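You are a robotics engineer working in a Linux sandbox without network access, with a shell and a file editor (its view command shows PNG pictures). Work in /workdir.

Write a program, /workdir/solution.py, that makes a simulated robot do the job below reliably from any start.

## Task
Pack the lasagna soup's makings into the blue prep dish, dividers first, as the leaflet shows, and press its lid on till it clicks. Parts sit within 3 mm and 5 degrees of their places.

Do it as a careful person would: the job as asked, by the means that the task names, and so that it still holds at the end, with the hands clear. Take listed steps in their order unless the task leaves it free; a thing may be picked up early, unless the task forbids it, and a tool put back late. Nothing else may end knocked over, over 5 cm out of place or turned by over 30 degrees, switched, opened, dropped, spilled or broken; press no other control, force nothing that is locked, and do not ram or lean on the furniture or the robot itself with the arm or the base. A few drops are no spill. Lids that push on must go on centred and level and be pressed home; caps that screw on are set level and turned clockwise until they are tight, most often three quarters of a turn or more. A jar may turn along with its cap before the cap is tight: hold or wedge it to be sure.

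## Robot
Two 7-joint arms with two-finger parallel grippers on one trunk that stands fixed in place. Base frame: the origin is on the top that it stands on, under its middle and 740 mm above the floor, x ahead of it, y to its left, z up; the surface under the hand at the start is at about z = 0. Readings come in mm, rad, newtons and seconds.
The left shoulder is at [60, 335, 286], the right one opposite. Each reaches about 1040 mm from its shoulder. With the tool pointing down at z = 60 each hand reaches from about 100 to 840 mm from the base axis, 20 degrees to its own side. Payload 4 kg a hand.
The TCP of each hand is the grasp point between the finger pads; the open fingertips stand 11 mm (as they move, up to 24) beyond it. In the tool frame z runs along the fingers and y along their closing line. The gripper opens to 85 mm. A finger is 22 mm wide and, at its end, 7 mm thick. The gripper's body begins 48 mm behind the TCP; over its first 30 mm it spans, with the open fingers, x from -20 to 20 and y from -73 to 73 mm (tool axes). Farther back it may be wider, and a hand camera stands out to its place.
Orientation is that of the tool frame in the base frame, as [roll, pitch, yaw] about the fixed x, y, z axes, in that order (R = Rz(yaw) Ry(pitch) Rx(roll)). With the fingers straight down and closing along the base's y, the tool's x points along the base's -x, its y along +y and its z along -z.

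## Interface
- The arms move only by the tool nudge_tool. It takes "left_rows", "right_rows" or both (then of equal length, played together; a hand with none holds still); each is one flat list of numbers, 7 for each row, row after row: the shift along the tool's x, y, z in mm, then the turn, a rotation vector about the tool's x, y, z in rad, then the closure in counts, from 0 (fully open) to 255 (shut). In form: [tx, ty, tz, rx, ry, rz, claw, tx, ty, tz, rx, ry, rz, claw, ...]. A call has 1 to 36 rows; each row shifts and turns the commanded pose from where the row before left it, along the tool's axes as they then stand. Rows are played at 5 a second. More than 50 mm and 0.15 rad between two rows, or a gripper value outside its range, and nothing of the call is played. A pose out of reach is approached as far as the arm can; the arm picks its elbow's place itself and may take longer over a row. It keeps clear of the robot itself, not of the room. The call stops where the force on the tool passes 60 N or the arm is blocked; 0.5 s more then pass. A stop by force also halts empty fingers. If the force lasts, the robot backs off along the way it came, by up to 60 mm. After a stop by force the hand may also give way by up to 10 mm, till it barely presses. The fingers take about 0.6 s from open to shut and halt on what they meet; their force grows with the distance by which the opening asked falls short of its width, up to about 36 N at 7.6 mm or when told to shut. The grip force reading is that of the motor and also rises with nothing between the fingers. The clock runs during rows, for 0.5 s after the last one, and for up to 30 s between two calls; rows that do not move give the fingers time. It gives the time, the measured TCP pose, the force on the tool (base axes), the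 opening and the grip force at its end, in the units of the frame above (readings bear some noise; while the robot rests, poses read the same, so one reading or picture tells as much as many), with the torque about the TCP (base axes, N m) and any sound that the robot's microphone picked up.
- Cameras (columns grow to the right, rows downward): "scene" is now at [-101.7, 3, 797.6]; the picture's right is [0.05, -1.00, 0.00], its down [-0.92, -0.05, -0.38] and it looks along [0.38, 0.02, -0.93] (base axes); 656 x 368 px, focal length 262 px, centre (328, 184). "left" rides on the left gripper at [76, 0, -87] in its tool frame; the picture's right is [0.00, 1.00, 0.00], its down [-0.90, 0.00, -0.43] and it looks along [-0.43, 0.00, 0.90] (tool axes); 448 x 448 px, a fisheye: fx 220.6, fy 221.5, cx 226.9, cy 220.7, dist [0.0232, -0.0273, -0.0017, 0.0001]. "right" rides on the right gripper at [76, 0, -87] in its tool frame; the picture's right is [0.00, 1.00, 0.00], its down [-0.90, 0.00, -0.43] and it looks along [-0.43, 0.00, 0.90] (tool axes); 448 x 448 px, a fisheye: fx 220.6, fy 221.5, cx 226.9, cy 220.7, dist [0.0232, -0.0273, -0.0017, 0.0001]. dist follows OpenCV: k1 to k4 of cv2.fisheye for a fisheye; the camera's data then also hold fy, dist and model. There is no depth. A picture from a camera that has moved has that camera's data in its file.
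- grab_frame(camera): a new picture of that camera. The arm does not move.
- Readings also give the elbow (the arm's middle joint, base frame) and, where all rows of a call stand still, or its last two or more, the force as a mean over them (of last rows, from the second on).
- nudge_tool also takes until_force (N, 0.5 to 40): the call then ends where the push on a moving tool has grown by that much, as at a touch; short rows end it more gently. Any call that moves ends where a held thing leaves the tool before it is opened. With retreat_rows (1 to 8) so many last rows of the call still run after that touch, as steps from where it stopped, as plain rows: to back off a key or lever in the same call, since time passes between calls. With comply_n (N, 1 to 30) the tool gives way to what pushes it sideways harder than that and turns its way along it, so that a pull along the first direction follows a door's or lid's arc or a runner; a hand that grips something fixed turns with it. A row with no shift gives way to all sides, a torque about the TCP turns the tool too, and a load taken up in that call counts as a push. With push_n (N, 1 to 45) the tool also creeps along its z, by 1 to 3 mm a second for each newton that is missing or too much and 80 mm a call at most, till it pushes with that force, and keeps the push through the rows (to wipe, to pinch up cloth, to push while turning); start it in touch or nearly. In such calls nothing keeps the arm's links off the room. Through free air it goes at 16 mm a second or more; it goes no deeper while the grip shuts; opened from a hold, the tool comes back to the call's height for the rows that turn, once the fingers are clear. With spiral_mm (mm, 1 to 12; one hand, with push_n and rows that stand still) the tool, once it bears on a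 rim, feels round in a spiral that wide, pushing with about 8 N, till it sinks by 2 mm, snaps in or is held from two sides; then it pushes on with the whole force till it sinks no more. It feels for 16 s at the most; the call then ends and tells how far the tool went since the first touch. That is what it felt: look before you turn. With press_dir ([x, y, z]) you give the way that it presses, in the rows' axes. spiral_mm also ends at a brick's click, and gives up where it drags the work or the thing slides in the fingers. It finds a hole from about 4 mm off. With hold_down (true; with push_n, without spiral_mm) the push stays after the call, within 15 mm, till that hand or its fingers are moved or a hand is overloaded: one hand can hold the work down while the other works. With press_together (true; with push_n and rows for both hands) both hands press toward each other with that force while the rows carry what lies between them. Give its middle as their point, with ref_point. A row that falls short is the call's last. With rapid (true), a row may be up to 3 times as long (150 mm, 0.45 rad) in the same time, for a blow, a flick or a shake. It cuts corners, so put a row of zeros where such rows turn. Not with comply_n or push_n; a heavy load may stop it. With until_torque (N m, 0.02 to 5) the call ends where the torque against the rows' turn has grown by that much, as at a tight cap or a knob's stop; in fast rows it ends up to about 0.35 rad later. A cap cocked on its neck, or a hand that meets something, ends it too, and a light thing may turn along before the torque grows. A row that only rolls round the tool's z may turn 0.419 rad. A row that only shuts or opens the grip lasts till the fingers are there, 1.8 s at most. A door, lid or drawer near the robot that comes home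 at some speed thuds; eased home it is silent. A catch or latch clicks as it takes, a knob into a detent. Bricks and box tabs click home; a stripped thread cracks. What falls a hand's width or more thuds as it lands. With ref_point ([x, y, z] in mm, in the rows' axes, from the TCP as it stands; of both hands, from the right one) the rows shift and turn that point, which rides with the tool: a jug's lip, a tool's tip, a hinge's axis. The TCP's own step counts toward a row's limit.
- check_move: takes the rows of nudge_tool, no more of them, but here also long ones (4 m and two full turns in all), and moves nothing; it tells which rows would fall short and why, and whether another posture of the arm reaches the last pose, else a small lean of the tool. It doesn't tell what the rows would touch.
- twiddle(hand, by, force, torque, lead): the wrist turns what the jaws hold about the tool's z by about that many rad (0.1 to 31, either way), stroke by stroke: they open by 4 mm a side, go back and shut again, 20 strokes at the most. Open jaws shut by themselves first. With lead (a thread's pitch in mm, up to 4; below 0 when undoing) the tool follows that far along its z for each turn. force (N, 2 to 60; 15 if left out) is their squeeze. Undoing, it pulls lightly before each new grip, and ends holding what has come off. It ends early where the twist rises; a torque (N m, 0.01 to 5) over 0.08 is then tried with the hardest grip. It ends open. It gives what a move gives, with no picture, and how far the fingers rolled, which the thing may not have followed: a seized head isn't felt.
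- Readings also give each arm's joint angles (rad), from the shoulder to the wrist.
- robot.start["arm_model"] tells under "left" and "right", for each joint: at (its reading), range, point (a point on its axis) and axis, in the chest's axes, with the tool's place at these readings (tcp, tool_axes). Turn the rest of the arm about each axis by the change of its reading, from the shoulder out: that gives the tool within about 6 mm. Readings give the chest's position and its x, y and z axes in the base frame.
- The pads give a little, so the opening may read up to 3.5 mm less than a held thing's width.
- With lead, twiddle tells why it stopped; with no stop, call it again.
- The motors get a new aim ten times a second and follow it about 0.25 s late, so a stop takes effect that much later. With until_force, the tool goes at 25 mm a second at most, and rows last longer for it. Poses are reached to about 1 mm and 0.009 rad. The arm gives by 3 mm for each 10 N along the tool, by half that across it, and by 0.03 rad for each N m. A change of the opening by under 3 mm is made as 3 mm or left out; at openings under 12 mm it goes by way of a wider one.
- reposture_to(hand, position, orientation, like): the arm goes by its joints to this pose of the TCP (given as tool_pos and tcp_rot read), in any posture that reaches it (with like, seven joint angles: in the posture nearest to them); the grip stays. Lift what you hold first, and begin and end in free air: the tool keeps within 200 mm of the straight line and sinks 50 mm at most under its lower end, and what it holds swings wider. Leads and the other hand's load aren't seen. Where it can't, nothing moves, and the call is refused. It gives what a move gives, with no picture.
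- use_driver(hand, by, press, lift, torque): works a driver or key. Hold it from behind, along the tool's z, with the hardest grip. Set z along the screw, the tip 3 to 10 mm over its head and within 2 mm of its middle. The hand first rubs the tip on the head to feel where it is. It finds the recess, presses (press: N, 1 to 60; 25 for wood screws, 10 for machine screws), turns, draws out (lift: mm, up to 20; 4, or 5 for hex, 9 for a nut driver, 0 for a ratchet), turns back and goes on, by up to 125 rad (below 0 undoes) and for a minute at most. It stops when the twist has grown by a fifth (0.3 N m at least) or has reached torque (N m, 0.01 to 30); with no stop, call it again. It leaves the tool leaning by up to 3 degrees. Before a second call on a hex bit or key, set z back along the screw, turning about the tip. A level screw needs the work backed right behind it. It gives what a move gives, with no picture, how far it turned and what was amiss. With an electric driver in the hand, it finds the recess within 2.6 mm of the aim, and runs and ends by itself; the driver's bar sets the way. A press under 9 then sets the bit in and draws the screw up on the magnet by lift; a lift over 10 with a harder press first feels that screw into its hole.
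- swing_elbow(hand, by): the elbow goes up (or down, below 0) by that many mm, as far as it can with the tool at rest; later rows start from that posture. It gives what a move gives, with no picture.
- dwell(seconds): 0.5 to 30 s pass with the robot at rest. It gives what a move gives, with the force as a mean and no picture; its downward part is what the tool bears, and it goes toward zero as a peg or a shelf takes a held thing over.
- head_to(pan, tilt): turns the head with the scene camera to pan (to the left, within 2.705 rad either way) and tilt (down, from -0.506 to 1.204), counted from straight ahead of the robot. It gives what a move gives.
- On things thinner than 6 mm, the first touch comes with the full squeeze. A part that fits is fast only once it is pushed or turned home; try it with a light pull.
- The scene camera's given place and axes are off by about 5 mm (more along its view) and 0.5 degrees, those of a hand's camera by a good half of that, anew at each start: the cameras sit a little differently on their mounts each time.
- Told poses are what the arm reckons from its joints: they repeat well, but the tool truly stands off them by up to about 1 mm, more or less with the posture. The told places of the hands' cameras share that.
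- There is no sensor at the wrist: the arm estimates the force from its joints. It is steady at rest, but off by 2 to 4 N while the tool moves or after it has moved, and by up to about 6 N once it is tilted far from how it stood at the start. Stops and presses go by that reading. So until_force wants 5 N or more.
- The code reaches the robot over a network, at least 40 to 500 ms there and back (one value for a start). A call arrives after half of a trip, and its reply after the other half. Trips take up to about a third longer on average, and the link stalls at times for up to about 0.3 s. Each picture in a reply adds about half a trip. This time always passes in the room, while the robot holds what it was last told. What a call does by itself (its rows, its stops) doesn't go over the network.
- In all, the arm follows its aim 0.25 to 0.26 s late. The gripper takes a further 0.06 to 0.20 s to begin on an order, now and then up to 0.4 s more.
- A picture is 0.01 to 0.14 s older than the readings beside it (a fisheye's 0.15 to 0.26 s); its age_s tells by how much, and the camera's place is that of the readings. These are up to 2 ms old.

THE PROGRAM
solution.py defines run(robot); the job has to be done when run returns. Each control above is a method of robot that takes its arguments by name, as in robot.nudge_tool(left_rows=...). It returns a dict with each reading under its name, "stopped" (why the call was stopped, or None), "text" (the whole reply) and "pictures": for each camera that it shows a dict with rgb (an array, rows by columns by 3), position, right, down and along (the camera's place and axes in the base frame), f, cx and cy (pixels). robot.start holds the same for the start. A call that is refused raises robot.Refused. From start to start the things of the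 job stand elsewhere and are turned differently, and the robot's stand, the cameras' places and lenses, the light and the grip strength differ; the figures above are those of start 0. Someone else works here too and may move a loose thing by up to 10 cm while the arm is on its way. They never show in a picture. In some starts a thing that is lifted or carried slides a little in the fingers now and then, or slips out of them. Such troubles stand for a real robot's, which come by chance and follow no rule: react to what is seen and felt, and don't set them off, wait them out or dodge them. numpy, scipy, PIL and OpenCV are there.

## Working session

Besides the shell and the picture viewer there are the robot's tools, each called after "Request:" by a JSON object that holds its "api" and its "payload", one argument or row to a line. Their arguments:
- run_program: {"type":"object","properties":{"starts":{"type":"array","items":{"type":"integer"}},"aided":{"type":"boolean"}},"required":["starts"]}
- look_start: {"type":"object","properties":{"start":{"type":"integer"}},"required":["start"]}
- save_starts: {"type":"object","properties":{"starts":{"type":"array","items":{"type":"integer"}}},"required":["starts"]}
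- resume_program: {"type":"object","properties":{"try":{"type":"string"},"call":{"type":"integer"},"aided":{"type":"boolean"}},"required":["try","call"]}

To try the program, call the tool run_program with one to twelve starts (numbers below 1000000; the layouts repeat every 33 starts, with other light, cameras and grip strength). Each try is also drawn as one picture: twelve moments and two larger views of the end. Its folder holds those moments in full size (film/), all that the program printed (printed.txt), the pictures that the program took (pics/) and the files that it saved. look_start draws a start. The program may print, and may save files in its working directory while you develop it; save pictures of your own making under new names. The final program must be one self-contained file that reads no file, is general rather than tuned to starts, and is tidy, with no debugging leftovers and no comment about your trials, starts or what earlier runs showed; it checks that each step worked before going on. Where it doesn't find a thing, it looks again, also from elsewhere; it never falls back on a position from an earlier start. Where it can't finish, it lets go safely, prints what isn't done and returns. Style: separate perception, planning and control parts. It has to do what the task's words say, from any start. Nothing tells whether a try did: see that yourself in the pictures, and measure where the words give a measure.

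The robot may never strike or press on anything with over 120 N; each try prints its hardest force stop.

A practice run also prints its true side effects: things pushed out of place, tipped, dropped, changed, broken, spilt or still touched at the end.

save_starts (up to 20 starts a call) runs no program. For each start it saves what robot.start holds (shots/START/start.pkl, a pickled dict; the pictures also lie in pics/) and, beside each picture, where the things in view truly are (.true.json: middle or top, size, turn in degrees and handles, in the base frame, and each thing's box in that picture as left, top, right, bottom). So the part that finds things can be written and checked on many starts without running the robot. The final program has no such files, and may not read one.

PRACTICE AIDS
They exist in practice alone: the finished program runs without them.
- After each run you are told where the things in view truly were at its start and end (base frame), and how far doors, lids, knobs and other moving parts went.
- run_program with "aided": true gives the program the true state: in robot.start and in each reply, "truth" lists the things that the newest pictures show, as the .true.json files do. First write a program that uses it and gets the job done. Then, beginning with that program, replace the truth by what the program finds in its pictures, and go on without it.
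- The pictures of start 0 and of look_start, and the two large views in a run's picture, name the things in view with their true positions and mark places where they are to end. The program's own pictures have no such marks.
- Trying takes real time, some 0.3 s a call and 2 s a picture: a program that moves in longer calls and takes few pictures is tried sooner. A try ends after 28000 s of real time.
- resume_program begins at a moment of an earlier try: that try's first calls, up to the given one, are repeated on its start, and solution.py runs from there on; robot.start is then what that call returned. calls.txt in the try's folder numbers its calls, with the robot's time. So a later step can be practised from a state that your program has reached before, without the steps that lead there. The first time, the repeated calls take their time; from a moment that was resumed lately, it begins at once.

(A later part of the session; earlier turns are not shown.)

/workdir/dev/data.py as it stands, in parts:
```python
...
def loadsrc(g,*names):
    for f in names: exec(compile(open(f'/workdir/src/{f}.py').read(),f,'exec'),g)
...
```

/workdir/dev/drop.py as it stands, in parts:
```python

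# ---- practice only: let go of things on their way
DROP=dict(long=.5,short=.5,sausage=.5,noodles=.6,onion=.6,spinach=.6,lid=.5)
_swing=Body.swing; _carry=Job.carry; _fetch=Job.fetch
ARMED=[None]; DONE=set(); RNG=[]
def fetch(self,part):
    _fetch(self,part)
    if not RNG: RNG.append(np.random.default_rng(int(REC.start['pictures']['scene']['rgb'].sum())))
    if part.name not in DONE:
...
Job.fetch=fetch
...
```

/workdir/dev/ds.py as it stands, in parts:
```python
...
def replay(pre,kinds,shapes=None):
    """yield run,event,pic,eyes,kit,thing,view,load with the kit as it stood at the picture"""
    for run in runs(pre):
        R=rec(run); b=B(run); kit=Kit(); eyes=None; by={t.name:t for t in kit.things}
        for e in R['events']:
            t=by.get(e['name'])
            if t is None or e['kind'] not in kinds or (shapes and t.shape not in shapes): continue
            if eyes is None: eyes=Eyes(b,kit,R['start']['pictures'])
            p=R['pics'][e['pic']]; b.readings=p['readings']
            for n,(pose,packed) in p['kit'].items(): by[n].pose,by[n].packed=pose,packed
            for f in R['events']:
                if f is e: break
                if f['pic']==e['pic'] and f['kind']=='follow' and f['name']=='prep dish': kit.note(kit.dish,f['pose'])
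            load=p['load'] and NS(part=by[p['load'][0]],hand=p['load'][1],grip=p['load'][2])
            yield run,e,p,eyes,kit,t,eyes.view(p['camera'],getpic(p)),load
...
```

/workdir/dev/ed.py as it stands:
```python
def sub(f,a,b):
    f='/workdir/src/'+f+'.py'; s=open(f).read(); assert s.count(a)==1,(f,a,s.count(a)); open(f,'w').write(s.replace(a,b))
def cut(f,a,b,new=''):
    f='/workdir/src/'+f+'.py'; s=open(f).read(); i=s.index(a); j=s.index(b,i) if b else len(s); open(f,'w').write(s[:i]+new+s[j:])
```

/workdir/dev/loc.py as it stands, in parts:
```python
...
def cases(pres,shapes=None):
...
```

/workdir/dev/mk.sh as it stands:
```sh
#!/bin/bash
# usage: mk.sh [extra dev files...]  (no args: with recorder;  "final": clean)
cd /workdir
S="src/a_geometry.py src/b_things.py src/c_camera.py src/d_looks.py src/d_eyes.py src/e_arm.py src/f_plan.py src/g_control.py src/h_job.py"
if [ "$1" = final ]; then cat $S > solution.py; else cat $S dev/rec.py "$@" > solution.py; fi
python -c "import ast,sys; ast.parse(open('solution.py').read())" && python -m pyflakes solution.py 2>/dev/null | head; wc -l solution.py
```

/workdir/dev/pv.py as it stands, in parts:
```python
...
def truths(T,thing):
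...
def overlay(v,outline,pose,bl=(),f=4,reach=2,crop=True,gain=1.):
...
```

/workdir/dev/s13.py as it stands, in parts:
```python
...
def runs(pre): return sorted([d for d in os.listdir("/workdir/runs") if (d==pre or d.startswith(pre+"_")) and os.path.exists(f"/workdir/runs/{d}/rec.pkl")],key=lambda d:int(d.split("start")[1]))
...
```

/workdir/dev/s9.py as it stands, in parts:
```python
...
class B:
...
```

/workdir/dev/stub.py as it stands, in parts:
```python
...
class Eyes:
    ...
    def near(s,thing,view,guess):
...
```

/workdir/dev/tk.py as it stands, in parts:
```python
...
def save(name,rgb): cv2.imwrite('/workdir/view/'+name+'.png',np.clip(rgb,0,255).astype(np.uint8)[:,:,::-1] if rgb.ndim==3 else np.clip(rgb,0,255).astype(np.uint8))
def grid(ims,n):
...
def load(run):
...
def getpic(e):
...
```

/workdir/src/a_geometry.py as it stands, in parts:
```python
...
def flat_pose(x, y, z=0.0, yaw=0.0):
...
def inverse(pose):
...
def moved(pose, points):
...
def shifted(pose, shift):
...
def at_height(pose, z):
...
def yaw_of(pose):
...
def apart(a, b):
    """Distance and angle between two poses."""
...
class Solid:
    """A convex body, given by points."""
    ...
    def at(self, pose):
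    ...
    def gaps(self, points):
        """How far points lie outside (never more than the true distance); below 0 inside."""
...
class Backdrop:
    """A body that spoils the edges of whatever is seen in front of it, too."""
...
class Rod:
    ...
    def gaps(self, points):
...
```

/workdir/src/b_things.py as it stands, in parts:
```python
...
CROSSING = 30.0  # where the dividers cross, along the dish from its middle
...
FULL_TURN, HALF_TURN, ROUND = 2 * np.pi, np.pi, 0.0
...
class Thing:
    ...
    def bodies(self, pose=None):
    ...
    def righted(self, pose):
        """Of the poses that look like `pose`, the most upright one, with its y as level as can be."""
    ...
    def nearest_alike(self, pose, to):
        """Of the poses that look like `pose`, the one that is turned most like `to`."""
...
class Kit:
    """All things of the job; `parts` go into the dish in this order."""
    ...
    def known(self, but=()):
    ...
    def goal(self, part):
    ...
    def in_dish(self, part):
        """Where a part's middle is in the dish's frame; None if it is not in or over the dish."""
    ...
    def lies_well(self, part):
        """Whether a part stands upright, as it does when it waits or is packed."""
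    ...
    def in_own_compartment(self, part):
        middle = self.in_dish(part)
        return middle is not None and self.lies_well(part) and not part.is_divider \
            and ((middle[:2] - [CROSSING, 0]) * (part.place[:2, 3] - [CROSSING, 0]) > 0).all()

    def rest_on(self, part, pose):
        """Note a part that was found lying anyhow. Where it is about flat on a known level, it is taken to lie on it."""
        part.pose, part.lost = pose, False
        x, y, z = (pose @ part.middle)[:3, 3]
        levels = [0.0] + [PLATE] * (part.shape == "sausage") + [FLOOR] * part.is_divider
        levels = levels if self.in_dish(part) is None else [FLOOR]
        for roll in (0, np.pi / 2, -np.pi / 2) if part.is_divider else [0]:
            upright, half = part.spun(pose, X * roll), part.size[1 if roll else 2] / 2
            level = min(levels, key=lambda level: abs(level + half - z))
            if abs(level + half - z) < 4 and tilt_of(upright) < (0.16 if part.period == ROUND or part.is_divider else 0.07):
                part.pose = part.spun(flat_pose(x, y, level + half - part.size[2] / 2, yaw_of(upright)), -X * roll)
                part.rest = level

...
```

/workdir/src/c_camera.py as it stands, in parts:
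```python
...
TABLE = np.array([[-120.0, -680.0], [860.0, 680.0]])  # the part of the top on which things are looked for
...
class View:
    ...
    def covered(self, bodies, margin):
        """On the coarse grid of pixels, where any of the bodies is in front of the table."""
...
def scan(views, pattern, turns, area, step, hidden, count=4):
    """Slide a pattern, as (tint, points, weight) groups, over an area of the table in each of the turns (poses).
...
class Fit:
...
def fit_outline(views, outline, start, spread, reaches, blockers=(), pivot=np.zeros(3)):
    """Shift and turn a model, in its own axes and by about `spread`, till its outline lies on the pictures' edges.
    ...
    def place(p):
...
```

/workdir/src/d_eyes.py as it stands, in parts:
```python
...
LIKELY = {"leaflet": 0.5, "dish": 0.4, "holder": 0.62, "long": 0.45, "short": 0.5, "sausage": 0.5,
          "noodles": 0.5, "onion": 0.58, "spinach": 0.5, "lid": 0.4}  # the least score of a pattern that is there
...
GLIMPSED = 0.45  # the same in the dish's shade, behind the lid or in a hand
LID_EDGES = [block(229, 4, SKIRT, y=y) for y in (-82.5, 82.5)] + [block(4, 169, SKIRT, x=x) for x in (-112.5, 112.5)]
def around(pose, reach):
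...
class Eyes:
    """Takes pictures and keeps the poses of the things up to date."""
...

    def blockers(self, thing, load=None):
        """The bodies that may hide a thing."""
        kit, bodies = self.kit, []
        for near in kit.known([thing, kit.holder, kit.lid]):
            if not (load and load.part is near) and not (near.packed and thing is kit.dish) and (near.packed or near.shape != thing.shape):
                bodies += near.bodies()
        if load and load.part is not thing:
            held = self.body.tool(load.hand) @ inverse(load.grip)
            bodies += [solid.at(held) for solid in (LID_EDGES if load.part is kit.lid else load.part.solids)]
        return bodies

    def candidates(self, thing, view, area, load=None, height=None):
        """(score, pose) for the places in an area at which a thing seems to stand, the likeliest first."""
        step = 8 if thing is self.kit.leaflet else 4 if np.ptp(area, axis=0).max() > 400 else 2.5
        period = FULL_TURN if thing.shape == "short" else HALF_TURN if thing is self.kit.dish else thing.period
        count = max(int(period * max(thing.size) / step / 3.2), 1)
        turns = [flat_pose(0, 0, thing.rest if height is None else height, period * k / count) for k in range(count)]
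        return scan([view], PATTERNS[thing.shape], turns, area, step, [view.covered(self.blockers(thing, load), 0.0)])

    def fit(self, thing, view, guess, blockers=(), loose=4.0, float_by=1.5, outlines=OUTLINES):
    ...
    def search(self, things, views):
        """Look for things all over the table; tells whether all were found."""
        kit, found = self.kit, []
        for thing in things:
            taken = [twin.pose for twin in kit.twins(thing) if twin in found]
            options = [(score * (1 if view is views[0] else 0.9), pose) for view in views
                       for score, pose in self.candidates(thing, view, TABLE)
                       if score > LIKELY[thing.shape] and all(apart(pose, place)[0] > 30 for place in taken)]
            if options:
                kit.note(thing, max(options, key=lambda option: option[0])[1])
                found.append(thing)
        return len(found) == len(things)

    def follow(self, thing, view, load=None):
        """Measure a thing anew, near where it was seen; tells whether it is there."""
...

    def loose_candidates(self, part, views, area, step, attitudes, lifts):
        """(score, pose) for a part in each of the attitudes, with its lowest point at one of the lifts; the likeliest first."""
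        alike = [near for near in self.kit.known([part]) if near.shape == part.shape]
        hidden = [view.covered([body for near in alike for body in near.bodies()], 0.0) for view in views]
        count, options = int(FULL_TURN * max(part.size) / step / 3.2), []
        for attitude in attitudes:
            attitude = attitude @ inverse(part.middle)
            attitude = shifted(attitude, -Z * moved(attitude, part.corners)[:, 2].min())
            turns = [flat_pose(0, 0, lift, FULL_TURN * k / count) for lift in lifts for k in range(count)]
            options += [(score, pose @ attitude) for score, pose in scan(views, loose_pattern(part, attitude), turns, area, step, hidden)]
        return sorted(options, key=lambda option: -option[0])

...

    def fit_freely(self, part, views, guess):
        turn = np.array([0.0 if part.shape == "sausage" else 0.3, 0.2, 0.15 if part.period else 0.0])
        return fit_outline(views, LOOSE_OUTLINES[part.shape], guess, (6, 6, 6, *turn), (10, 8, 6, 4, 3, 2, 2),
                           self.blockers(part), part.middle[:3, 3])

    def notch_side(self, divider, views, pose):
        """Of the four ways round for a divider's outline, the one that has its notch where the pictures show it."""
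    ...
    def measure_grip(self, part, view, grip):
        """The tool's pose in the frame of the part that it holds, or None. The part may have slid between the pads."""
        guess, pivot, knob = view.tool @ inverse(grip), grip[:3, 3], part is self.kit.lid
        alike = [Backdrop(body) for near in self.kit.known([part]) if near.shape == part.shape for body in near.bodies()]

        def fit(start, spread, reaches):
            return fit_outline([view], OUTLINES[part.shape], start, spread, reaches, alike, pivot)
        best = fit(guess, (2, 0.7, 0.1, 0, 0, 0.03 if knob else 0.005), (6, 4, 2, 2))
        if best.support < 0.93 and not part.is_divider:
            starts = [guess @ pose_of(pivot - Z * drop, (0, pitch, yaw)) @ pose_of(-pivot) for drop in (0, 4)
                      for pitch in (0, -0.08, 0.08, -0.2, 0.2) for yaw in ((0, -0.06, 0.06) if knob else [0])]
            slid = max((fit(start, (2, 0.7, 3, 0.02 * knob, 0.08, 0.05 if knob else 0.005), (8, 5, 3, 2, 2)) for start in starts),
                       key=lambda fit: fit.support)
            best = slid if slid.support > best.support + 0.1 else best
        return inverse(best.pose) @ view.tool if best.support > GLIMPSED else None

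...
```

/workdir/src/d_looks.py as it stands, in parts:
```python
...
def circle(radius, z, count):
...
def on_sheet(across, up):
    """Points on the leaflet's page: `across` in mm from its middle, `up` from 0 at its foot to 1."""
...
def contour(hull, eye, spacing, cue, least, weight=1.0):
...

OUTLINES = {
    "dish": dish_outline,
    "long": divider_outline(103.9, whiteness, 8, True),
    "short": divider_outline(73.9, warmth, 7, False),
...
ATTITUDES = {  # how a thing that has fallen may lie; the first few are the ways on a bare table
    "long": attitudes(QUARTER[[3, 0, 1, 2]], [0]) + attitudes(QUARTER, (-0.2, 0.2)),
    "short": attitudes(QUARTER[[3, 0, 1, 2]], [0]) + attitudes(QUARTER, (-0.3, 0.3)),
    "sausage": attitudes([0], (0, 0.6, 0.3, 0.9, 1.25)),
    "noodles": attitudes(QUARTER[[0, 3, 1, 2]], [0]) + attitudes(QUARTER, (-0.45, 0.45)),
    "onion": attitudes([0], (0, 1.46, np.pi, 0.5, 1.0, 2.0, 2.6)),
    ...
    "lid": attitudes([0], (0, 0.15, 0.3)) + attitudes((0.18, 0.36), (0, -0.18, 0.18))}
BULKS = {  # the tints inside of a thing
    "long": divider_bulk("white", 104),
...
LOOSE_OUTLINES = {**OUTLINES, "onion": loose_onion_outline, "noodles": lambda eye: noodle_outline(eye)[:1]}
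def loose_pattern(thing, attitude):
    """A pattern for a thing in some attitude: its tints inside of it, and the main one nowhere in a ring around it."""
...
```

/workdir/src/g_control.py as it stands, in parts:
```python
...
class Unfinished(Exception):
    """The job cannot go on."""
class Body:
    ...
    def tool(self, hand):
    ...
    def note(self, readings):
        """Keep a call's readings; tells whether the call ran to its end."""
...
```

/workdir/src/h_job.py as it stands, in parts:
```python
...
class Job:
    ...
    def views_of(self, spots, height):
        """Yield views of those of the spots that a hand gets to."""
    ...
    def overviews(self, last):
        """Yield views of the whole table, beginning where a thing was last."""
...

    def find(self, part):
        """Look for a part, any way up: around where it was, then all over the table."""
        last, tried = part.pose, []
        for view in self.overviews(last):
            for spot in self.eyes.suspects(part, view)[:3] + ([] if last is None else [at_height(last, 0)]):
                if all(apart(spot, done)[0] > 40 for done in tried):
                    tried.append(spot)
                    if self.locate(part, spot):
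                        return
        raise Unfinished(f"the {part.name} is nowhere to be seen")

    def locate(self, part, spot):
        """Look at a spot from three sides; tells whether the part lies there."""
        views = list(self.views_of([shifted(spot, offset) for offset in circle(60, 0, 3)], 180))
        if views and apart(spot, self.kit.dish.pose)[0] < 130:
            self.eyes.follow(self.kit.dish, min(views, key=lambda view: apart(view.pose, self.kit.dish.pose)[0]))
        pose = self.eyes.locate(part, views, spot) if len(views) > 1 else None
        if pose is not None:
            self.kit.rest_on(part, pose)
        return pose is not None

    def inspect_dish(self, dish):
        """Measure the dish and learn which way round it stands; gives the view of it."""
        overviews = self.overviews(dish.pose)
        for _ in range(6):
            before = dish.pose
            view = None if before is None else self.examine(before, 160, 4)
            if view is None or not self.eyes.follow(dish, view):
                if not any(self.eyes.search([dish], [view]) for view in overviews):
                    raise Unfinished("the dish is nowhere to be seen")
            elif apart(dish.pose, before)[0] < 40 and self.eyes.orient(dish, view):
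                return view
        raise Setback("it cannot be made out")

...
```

```bash
cd /workdir; python - <<'E'
import sys; sys.path.insert(0,'dev')
from ed import *
cut('d_eyes','    def loose_candidates(','    def fit_freely(','''    def lookalikes(self, part):
        """The known things that a part may be mistaken for."""
        return [near for near in self.kit.known([part]) if near.shape in (part.shape, "leaflet")]

    def loose_candidates(self, part, views, area, step, attitudes, lifts):
        """(score, pose) for a part in each of the attitudes, with its lowest point at one of the lifts; the likeliest first."""
        hidden = [view.covered([body for near in self.lookalikes(part) for body in near.bodies()], 0.0) for view in views]
        count, options = int(FULL_TURN * max(part.size) / step / 3.2), []
        for attitude in attitudes:
            attitude = attitude @ inverse(part.middle)
            attitude = shifted(attitude, -Z * moved(attitude, part.corners)[:, 2].min())
            turns = [flat_pose(0, 0, lift, FULL_TURN * k / count) for lift in lifts for k in range(count)]
            options += [(score, pose @ attitude) for score, pose in scan(views, loose_pattern(part, attitude), turns, area, step, hidden)]
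        return sorted(options, key=lambda option: -option[0])

    def suspects(self, part, view):
        """Places on the table at which a part may be, the likeliest first."""
        options = [(score / LIKELY[part.shape], pose) for score, pose in self.candidates(part, view, TABLE)] \\
            + [(score / 0.35, pose @ part.middle) for score, pose in
               self.loose_candidates(part, [view], TABLE, 6, ATTITUDES[part.shape][:3], [6.0])]
        return [at_height(pose, 0) for score, pose in sorted(options, key=lambda option: -option[0]) if score > 0.8]

    def locate(self, part, views, spot):
        """(merit, pose) for a part that lies near a spot, any way up and on anything, going by views from several sides; or None."""
        area, kit = around(spot, 50), self.kit
        guesses = [pose for score, pose in self.loose_candidates(part, views, area, 4, ATTITUDES[part.shape], LIFTS)[:8] if score > 0.15] \\
            + [pose for view in views for score, pose in self.candidates(part, view, area)[:1] if score > LIKELY[part.shape]] \\
            + [kit.goal(part)] * bool(apart(kit.goal(part), spot)[0] < 100)
        fits = [self.fit_freely(part, views, guess) for guess in guesses]
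        options = [(fit.support * min(fit.seen + 0.5, 1), fit.pose) for fit in fits if kit.overlap(part, fit.pose) < 8]
        merit, pose = max(options, key=lambda option: option[0], default=(0.0, None))
        if merit < GLIMPSED:
            return None
        return merit, self.notch_side(part, views, pose) if part.is_divider else part.righted(pose)

''')
sub('d_eyes','''                           self.blockers(part), part.middle[:3, 3])''','''                           self.blockers(part) + alike, part.middle[:3, 3])''')
sub('d_eyes','''        turn = np.array([0.0 if part.shape == "sausage" else 0.3, 0.2, 0.15 if part.period else 0.0])
''','''        turn = np.array([0.0 if part.shape == "sausage" else 0.3, 0.2, 0.15 if part.period else 0.0])
        alike = [Backdrop(body) for near in self.lookalikes(part) for body in near.bodies()]
''')
sub('d_eyes','''        alike = [Backdrop(body) for near in self.kit.known([part]) if near.shape == part.shape for body in near.bodies()]

        def fit''','''        alike = [Backdrop(body) for near in self.kit.known([part]) if near.shape == part.shape for body in near.bodies()]

        def fit''')
sub('d_looks','BULKS = {','''LIFTS = (3.0, 18.0, 36.0, 54.0)  # how high its lowest point may be
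BULKS = {''')
sub('b_things','''    def rest_on(self''','''    def overlap(self, part, pose):
        """How deep a part in a pose would reach into the table or into a thing that is sure to be there."""
        corners = moved(pose, part.corners)
        points = np.vstack([corners, (corners[:, None] + corners).reshape(-1, 3) / 2])
        sure = [near for near in self.known([part]) if near.packed or near is self.leaflet or near.shape == part.shape]
        return -min([corners[:, 2].min(), *(body.gaps(points).min() for near in sure for body in near.bodies())])

    def rest_on(self''')
cut('h_job','    def find(self','    def inspect_dish(','''    def find(self, part):
        """Look for a part, any way up: around where it was, then all over the table. A doubtful sighting counts last."""
        last, tried, sightings = part.pose, [], []
        for view in self.overviews(last):
            spots = self.eyes.suspects(part, view)[:3]
            if last is not None:
                spots = sorted([*spots, at_height(last, 0)], key=lambda spot: apart(spot, at_height(last, 0))[0] or 110)
            for spot in spots:
                if all(apart(spot, done)[0] > 40 for done in tried):
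                    tried.append(spot)
                    sightings += filter(None, [self.locate(part, spot)])
                merit, pose = max(sightings, key=lambda sighting: sighting[0], default=(0.0, None))
                if merit > max(0.75 - 0.05 * len(tried), GLIMPSED):
                    return self.kit.rest_on(part, pose)
        if not sightings:
            raise Unfinished(f"the {part.name} is nowhere to be seen")
        self.kit.rest_on(part, max(sightings, key=lambda sighting: sighting[0])[1])

    def locate(self, part, spot):
        """Look at a spot from three sides; gives (merit, pose) if the part lies there."""
        views = list(self.views_of([shifted(spot, offset) for offset in circle(60, 0, 3)], 180))
        if views and apart(spot, self.kit.dish.pose)[0] < 130:
            self.eyes.follow(self.kit.dish, min(views, key=lambda view: apart(view.pose, self.kit.dish.pose)[0]))
        return self.eyes.locate(part, views, spot) if len(views) > 1 else None

''')
sub('b_things','''        middle = self.in_dish(part)
        return middle is not None and self.lies_well(part) and not part.is_divider \\
            and ((middle[:2] - [CROSSING, 0]) * (part.place[:2, 3] - [CROSSING, 0]) > 0).all()''','''        """Whether a part lies well within the compartment, or a divider within the grooves, that it belongs in."""
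        middle = self.in_dish(part)
        if middle is None or not self.lies_well(part):
            return False
        if part.is_divider:
            distance, angle = apart(part.nearest_alike(part.pose, self.goal(part)), self.goal(part))
            return distance < 6 and angle < 0.05
        return ((middle[:2] - [CROSSING, 0]) * (part.place[:2, 3] - [CROSSING, 0]) > 0).all()''')
E
cd dev; python loc.py 039,040
```

```text
039_start4 18 sausage off spot 3 merit 0.96 err 1.3 tilt 1/0 2s
039_start4 31 noodles off spot 4 merit 1.00 err 1.1 tilt 2/0 3s
039_start4 55 lid off spot 1 merit 1.00 err 0.7 tilt 0/0 6s
039_start12 25 noodles off spot 58 merit 1.00 err 1.6 tilt 4/0 3s
039_start26 26 noodles off spot 32 merit 0.96 err 2.0 tilt 3/0 3s
039_start32 7 long off spot 8 merit 0.93 err 1.6 tilt 1/0 5s
039_start32 36 noodles off spot 2 merit 0.99 err 2.1 tilt 4/0 3s
039_start104 27 noodles off spot 0 merit 1.00 err 2.0 tilt 1/0 3s
039_start105 20 sausage off spot 1 merit 0.77 err 2.0 tilt 43/105 2s
039_start105 52 lid off spot 4 merit 1.00 err 1.5 tilt 0/0 5s
039_start105 59 lid off spot 2 merit 1.00 err 1.3 tilt 0/0 5s
040_start34 19 sausage off spot 3 merit 1.00 err 1.0 tilt 1/0 2s
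040_start34 35 noodles off spot 3 merit 1.00 err 1.2 tilt 2/0 3s
040_start35 7 long off spot 4 merit 0.96 err 2.7 tilt 4/0 5s
040_start35 13 long off spot 16 merit 0.97 err 0.9 tilt 2/6 5s
040_start35 19 long off spot 4 merit 0.95 err 1.5 tilt 117/115 3s
040_start35 23 long off spot 4 merit 0.92 err 1.6 tilt 83/90 3s
040_start35 27 long off spot 7 merit 0.96 err 0.7 tilt 90/91 3s
040_start35 48 sausage off spot 1 merit 1.00 err 1.2 tilt 1/36 2s
040_start35 60 sausage off spot 3 merit 0.99 err 1.7 tilt 1/0 2s
040_start35 72 noodles off spot 3 merit 0.99 err 1.3 tilt 1/0 3s
040_start36 17 sausage off spot 1 merit 0.99 err 1.5 tilt 0/108 2s
040_start36 23 sausage off spot 7 merit 1.00 err 1.9 tilt 12/108 2s
040_start38 7 long off spot 340 None 4s
040_start38 10 long off spot 181 None 4s
040_start38 14 long off spot 330 None 4s
040_start38 17 long off spot 197 merit 0.94 err 182.1 tilt 150/0 4s
040_start38 21 long off spot 181 None 4s
040_start38 25 long off spot 198 None 4s
040_start38 29 long off spot 173 merit 0.73 err 175.0 tilt 19/0 4s
040_start38 33 long off spot 173 merit 0.72 err 175.3 tilt 21/0 4s
040_start38 37 long off spot 292 None 4s
040_start38 40 long off spot 197 merit 0.88 err 196.1 tilt 101/0 4s
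040_start38 44 long off spot 181 None 4s
040_start38 48 long off spot 336 None 3s
040_start38 51 long off spot 181 None 4s
```

```bash
cd /workdir/dev; python - <<'E'
from loc import *
ims=[]
for run,e,eyes,kit,t,views,spot,T in cases(['040_start38']):
    if e['pic'] not in (17,40): continue
    m,p=eyes.locate(t,views,spot); f=eyes.fit_freely(t,views,p); print(m,f.support,f.seen,kit.overlap(t,p),kit.leaflet.pose[:3,3],np.degrees(yaw_of(kit.leaflet.pose)),(p@t.middle)[:3,3])
    ims+=[overlay(v,LOOSE_OUTLINES[t.shape],p,eyes.blockers(t)+[Backdrop(b) for b in kit.leaflet.bodies()],f=1,crop=False,gain=1.) for v in views]
save('a',grid(ims,3))
E
```

```text
0.941717791411043 0.9390243902439024 0.5281803542673108 -3.231431730808879 [688. -96.   0.] -83.88349514563107 [580.92  -8.06  26.31]
0.8828267334297166 0.9363295880149812 0.4362745098039216 4.7482580737900175 [688. -96.   0.] -83.88349514563107 [602.94 -76.88   2.49]
```

View /workdir/view/a.png

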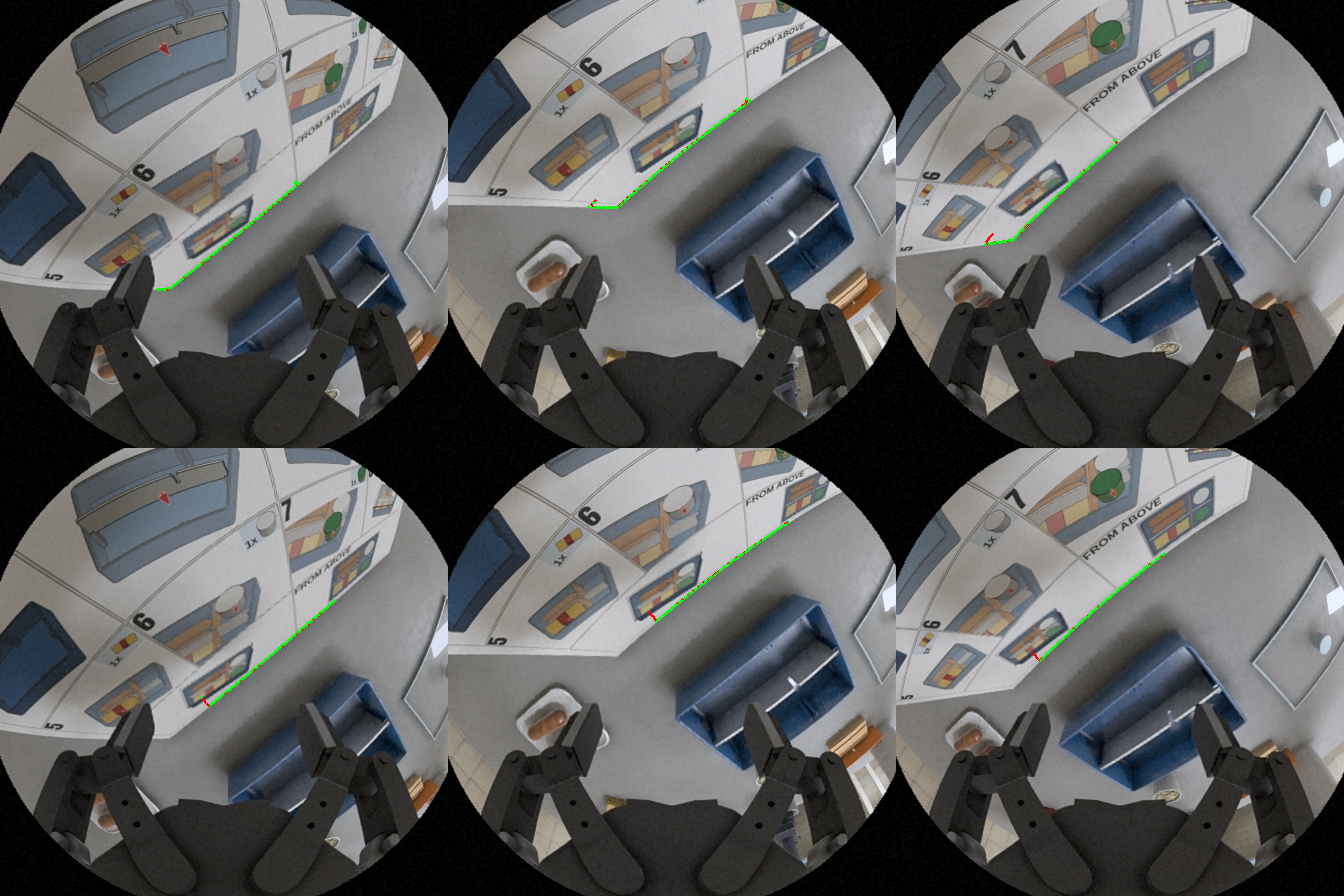

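```bash
cd /workdir/dev; cat > lf.py <<'E'
from ds import *
loadsrc(globals(),'f_plan')
PAGE=on_sheet((-210,210),(0,1))
out=[]
for run in [r for pre in sys.argv[1].split(',') for r in runs(pre)]:
    R=rec(run); b=B(run); kit=Kit(); eyes=Eyes(b,kit,R['start']['pictures']); t=kit.leaflet
    p=R['pics'][0]; b.readings=p['readings']; v=eyes.view('scene',getpic(p))
    tr=truths(p['truth'],t) or truths(R['start']['truth'],t)
    if not tr: continue
    q=R['pics'][1]['kit']['leaflet'][0]; T=tr[0][0]
    def err(q):
        d=inverse(at_height(T,0))@q; return np.array([d[0,3],d[1,3],np.degrees(yaw_of(d))])
    ol=lambda eye:[replace(contour(PAGE,eye,5,whiteness,8),slack=3.)]
    f=fit_outline([v],ol,q,(15,15,0,0,0,0.08),(10,7,5,3,2))
    print(run,err(q).round(1),err(f.pose).round(1),round(f.support,2),round(f.seen,2)); out.append([*err(q),*err(f.pose)])
print(np.mean(out,0),np.std(out,0))
E
python lf.py 031,039
```

```text
031_start8 [ 6.1  8.3 -4.4] [ 2.1 15.4 -0.4] 1.0 1.0
031_start10 [-0.9 -3.  -0.7] [-9.9  9.6 -0. ] 0.57 0.99
031_start12 [ 9.9  2.5 -4.9] [4.8 6.1 0.6] 0.71 1.0
031_start18 [-10.   17.   -4.4] [-4.2 17.4  0.1] 0.55 1.0
031_start19 [-0.8  9.  -1.9] [-4.9 15.8  0.3] 0.71 1.0
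031_start20 [-3.   0.2 -4.9] [-3.3  9.8 -0.4] 1.0 1.0
031_start21 [-5.2 10.9 -3.4] [-3.5 14.8 -0.5] 0.71 1.0
031_start22 [-4.3 -3.6 -2.4] [-1.3  3.6 -0.6] 0.71 1.0
031_start23 [ 0.4  9.  -3.9] [ 3.4 13.7 -0.1] 0.61 1.0
031_start24 [-11.2   5.6  -5.9] [-13.    7.5  -0.5] 0.64 1.0
031_start25 [-9.  -0.7 -2.9] [-3.3  6.2 -0.3] 0.7 1.0
031_start26 [ -1.5 -15.   -2.9] [-1.4 -6.7  0.6] 0.77 1.0
039_start4 [ 1.2 -9.  -6.9] [-1.2 -3.5 -0.1] 1.0 1.0
039_start9 [ -1.  -15.   -4.4] [ 2.7 -6.4 -0.7] 0.95 1.0
039_start12 [ 9.9  2.5 -4.9] [4.8 5.8 0.6] 0.71 1.0
039_start26 [ -1.5 -15.   -2.9] [-1.4 -6.7  0.6] 0.78 1.0
039_start27 [-4.6  4.4 -2.4] [-2.5 10.7 -0.1] 0.52 1.0
039_start29 [  1.  -16.2  -4.4] [  3.  -11.1  -1. ] 0.79 1.0
039_start31 [-5.   2.  -4.4] [-8.2 11.1 -0.1] 0.69 1.0
039_start32 [-0.2  6.1  1.6] [-0.9  2.2  0.5] 1.0 1.0
039_start104 [-1.8  1.3 -0.4] [2.4 8.9 0.5] 1.0 1.0
039_start105 [ 7.  -1.2 -6.4] [ 2.   4.1 -0.2] 1.0 1.0
[-1.13  0.01 -3.53 -1.53  5.83 -0.05] [5.53 9.02 1.96 4.57 8.04 0.48]
```

```bash
cd /workdir; python - <<'E'
import sys; sys.path.insert(0,'dev')
from ed import *
cut('d_eyes','    def blockers(','    def candidates(','''    def blockers(self, thing, load=None):
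        """The bodies that may hide a thing. The leaflet is known only roughly, and its print looks like the things."""
        kit, bodies = self.kit, []
        for near in kit.known([thing, kit.holder, kit.lid, load and load.part]):
            if near is kit.leaflet:
                bodies.append(Backdrop(Solid(moved(near.pose, near.corners[:, None] + circle(22, 0, 4)).reshape(-1, 3))))
            elif thing is not kit.dish if near.packed else near.shape != thing.shape:
                bodies += near.bodies()
        if load and load.part is not thing:
            held = self.body.tool(load.hand) @ inverse(load.grip)
            bodies += [solid.at(held) for solid in (LID_EDGES if load.part is kit.lid else load.part.solids)]
        return bodies

    def backdrops(self, part):
        """What a part may be mistaken for: its twin and the leaflet."""
        return [Backdrop(body) for near in self.kit.known([part]) if near.shape == part.shape for body in near.bodies()] \\
            + [body for body in self.blockers(part) if isinstance(body, Backdrop)]

''')
cut('d_eyes','    def lookalikes(','    def loose_candidates(')
sub('d_eyes','view.covered([body for near in self.lookalikes(part) for body in near.bodies()], 0.0)','view.covered(self.backdrops(part), 0.0)')
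sub('d_eyes','''        alike = [Backdrop(body) for near in self.lookalikes(part) for body in near.bodies()]
''','')
sub('d_eyes','self.blockers(part) + alike,','self.blockers(part) + self.backdrops(part),')
sub('d_eyes','''        alike = [Backdrop(body) for near in self.kit.known([part]) if near.shape == part.shape for body in near.bodies()]

        def fit''','''        backdrops = self.backdrops(part)

        def fit''')
sub('d_eyes','spread, reaches, alike, pivot','spread, reaches, backdrops, pivot')
sub('d_eyes','''            options = [(score * (1 if view is views[0] else 0.9), pose) for view in views''','''            options = [(score * (1 if view is views[0] else 0.9), pose, view) for view in views''')
sub('d_eyes','''                kit.note(thing, max(options, key=lambda option: option[0])[1])
''','''                _, pose, view = max(options, key=lambda option: option[0])
                kit.note(thing, self.fit(thing, view, pose, (), 25.0, 0.02).pose if thing is kit.leaflet else pose)
''')
sub('d_looks','''OUTLINES = {
    "dish"''','''OUTLINES = {
    "leaflet": lambda eye: [contour(on_sheet((-210, 210), (0, 1)), eye, 5, whiteness, 8)],
    "dish"''')
E
cd dev; python loc.py 040_start38; sed -i 's/^    f=fit_outline.*/    f=eyes.fit(t,v,q,(),25.,0.02)/' lf.py; python lf.py 031,039 | tail -4
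```

```text
040_start38 7 long off spot 340 None 3s
040_start38 10 long off spot 181 None 2s
040_start38 14 long off spot 330 None 3s
040_start38 17 long off spot 197 None 2s
040_start38 21 long off spot 181 None 2s
040_start38 25 long off spot 198 None 2s
040_start38 29 long off spot 173 None 2s
040_start38 33 long off spot 173 None 2s
040_start38 37 long off spot 292 None 3s
040_start38 40 long off spot 197 None 2s
040_start38 44 long off spot 181 None 2s
040_start38 48 long off spot 336 None 3s
040_start38 51 long off spot 181 None 2s
039_start32 [-0.2  6.1  1.6] [-0.9  2.2  0.5] 1.0 1.0
039_start104 [-1.8  1.3 -0.4] [2.4 8.9 0.5] 1.0 1.0
039_start105 [ 7.  -1.2 -6.4] [ 2.   4.1 -0.2] 1.0 1.0
[-1.13  0.01 -3.53 -1.54  5.84 -0.04] [5.53 9.02 1.96 4.58 8.03 0.47]
```

```bash
cd /workdir; sed -i 's/stopped on its way ({self.readings\[.stopped.\]})")/stopped on its way")/' src/g_control.py; grep -n "on its way" src/g_control.py; dev/mk.sh dev/drop.py
```

```text
115:            raise Setback(f"the {hand} arm was stopped on its way")
2233 solution.py
```

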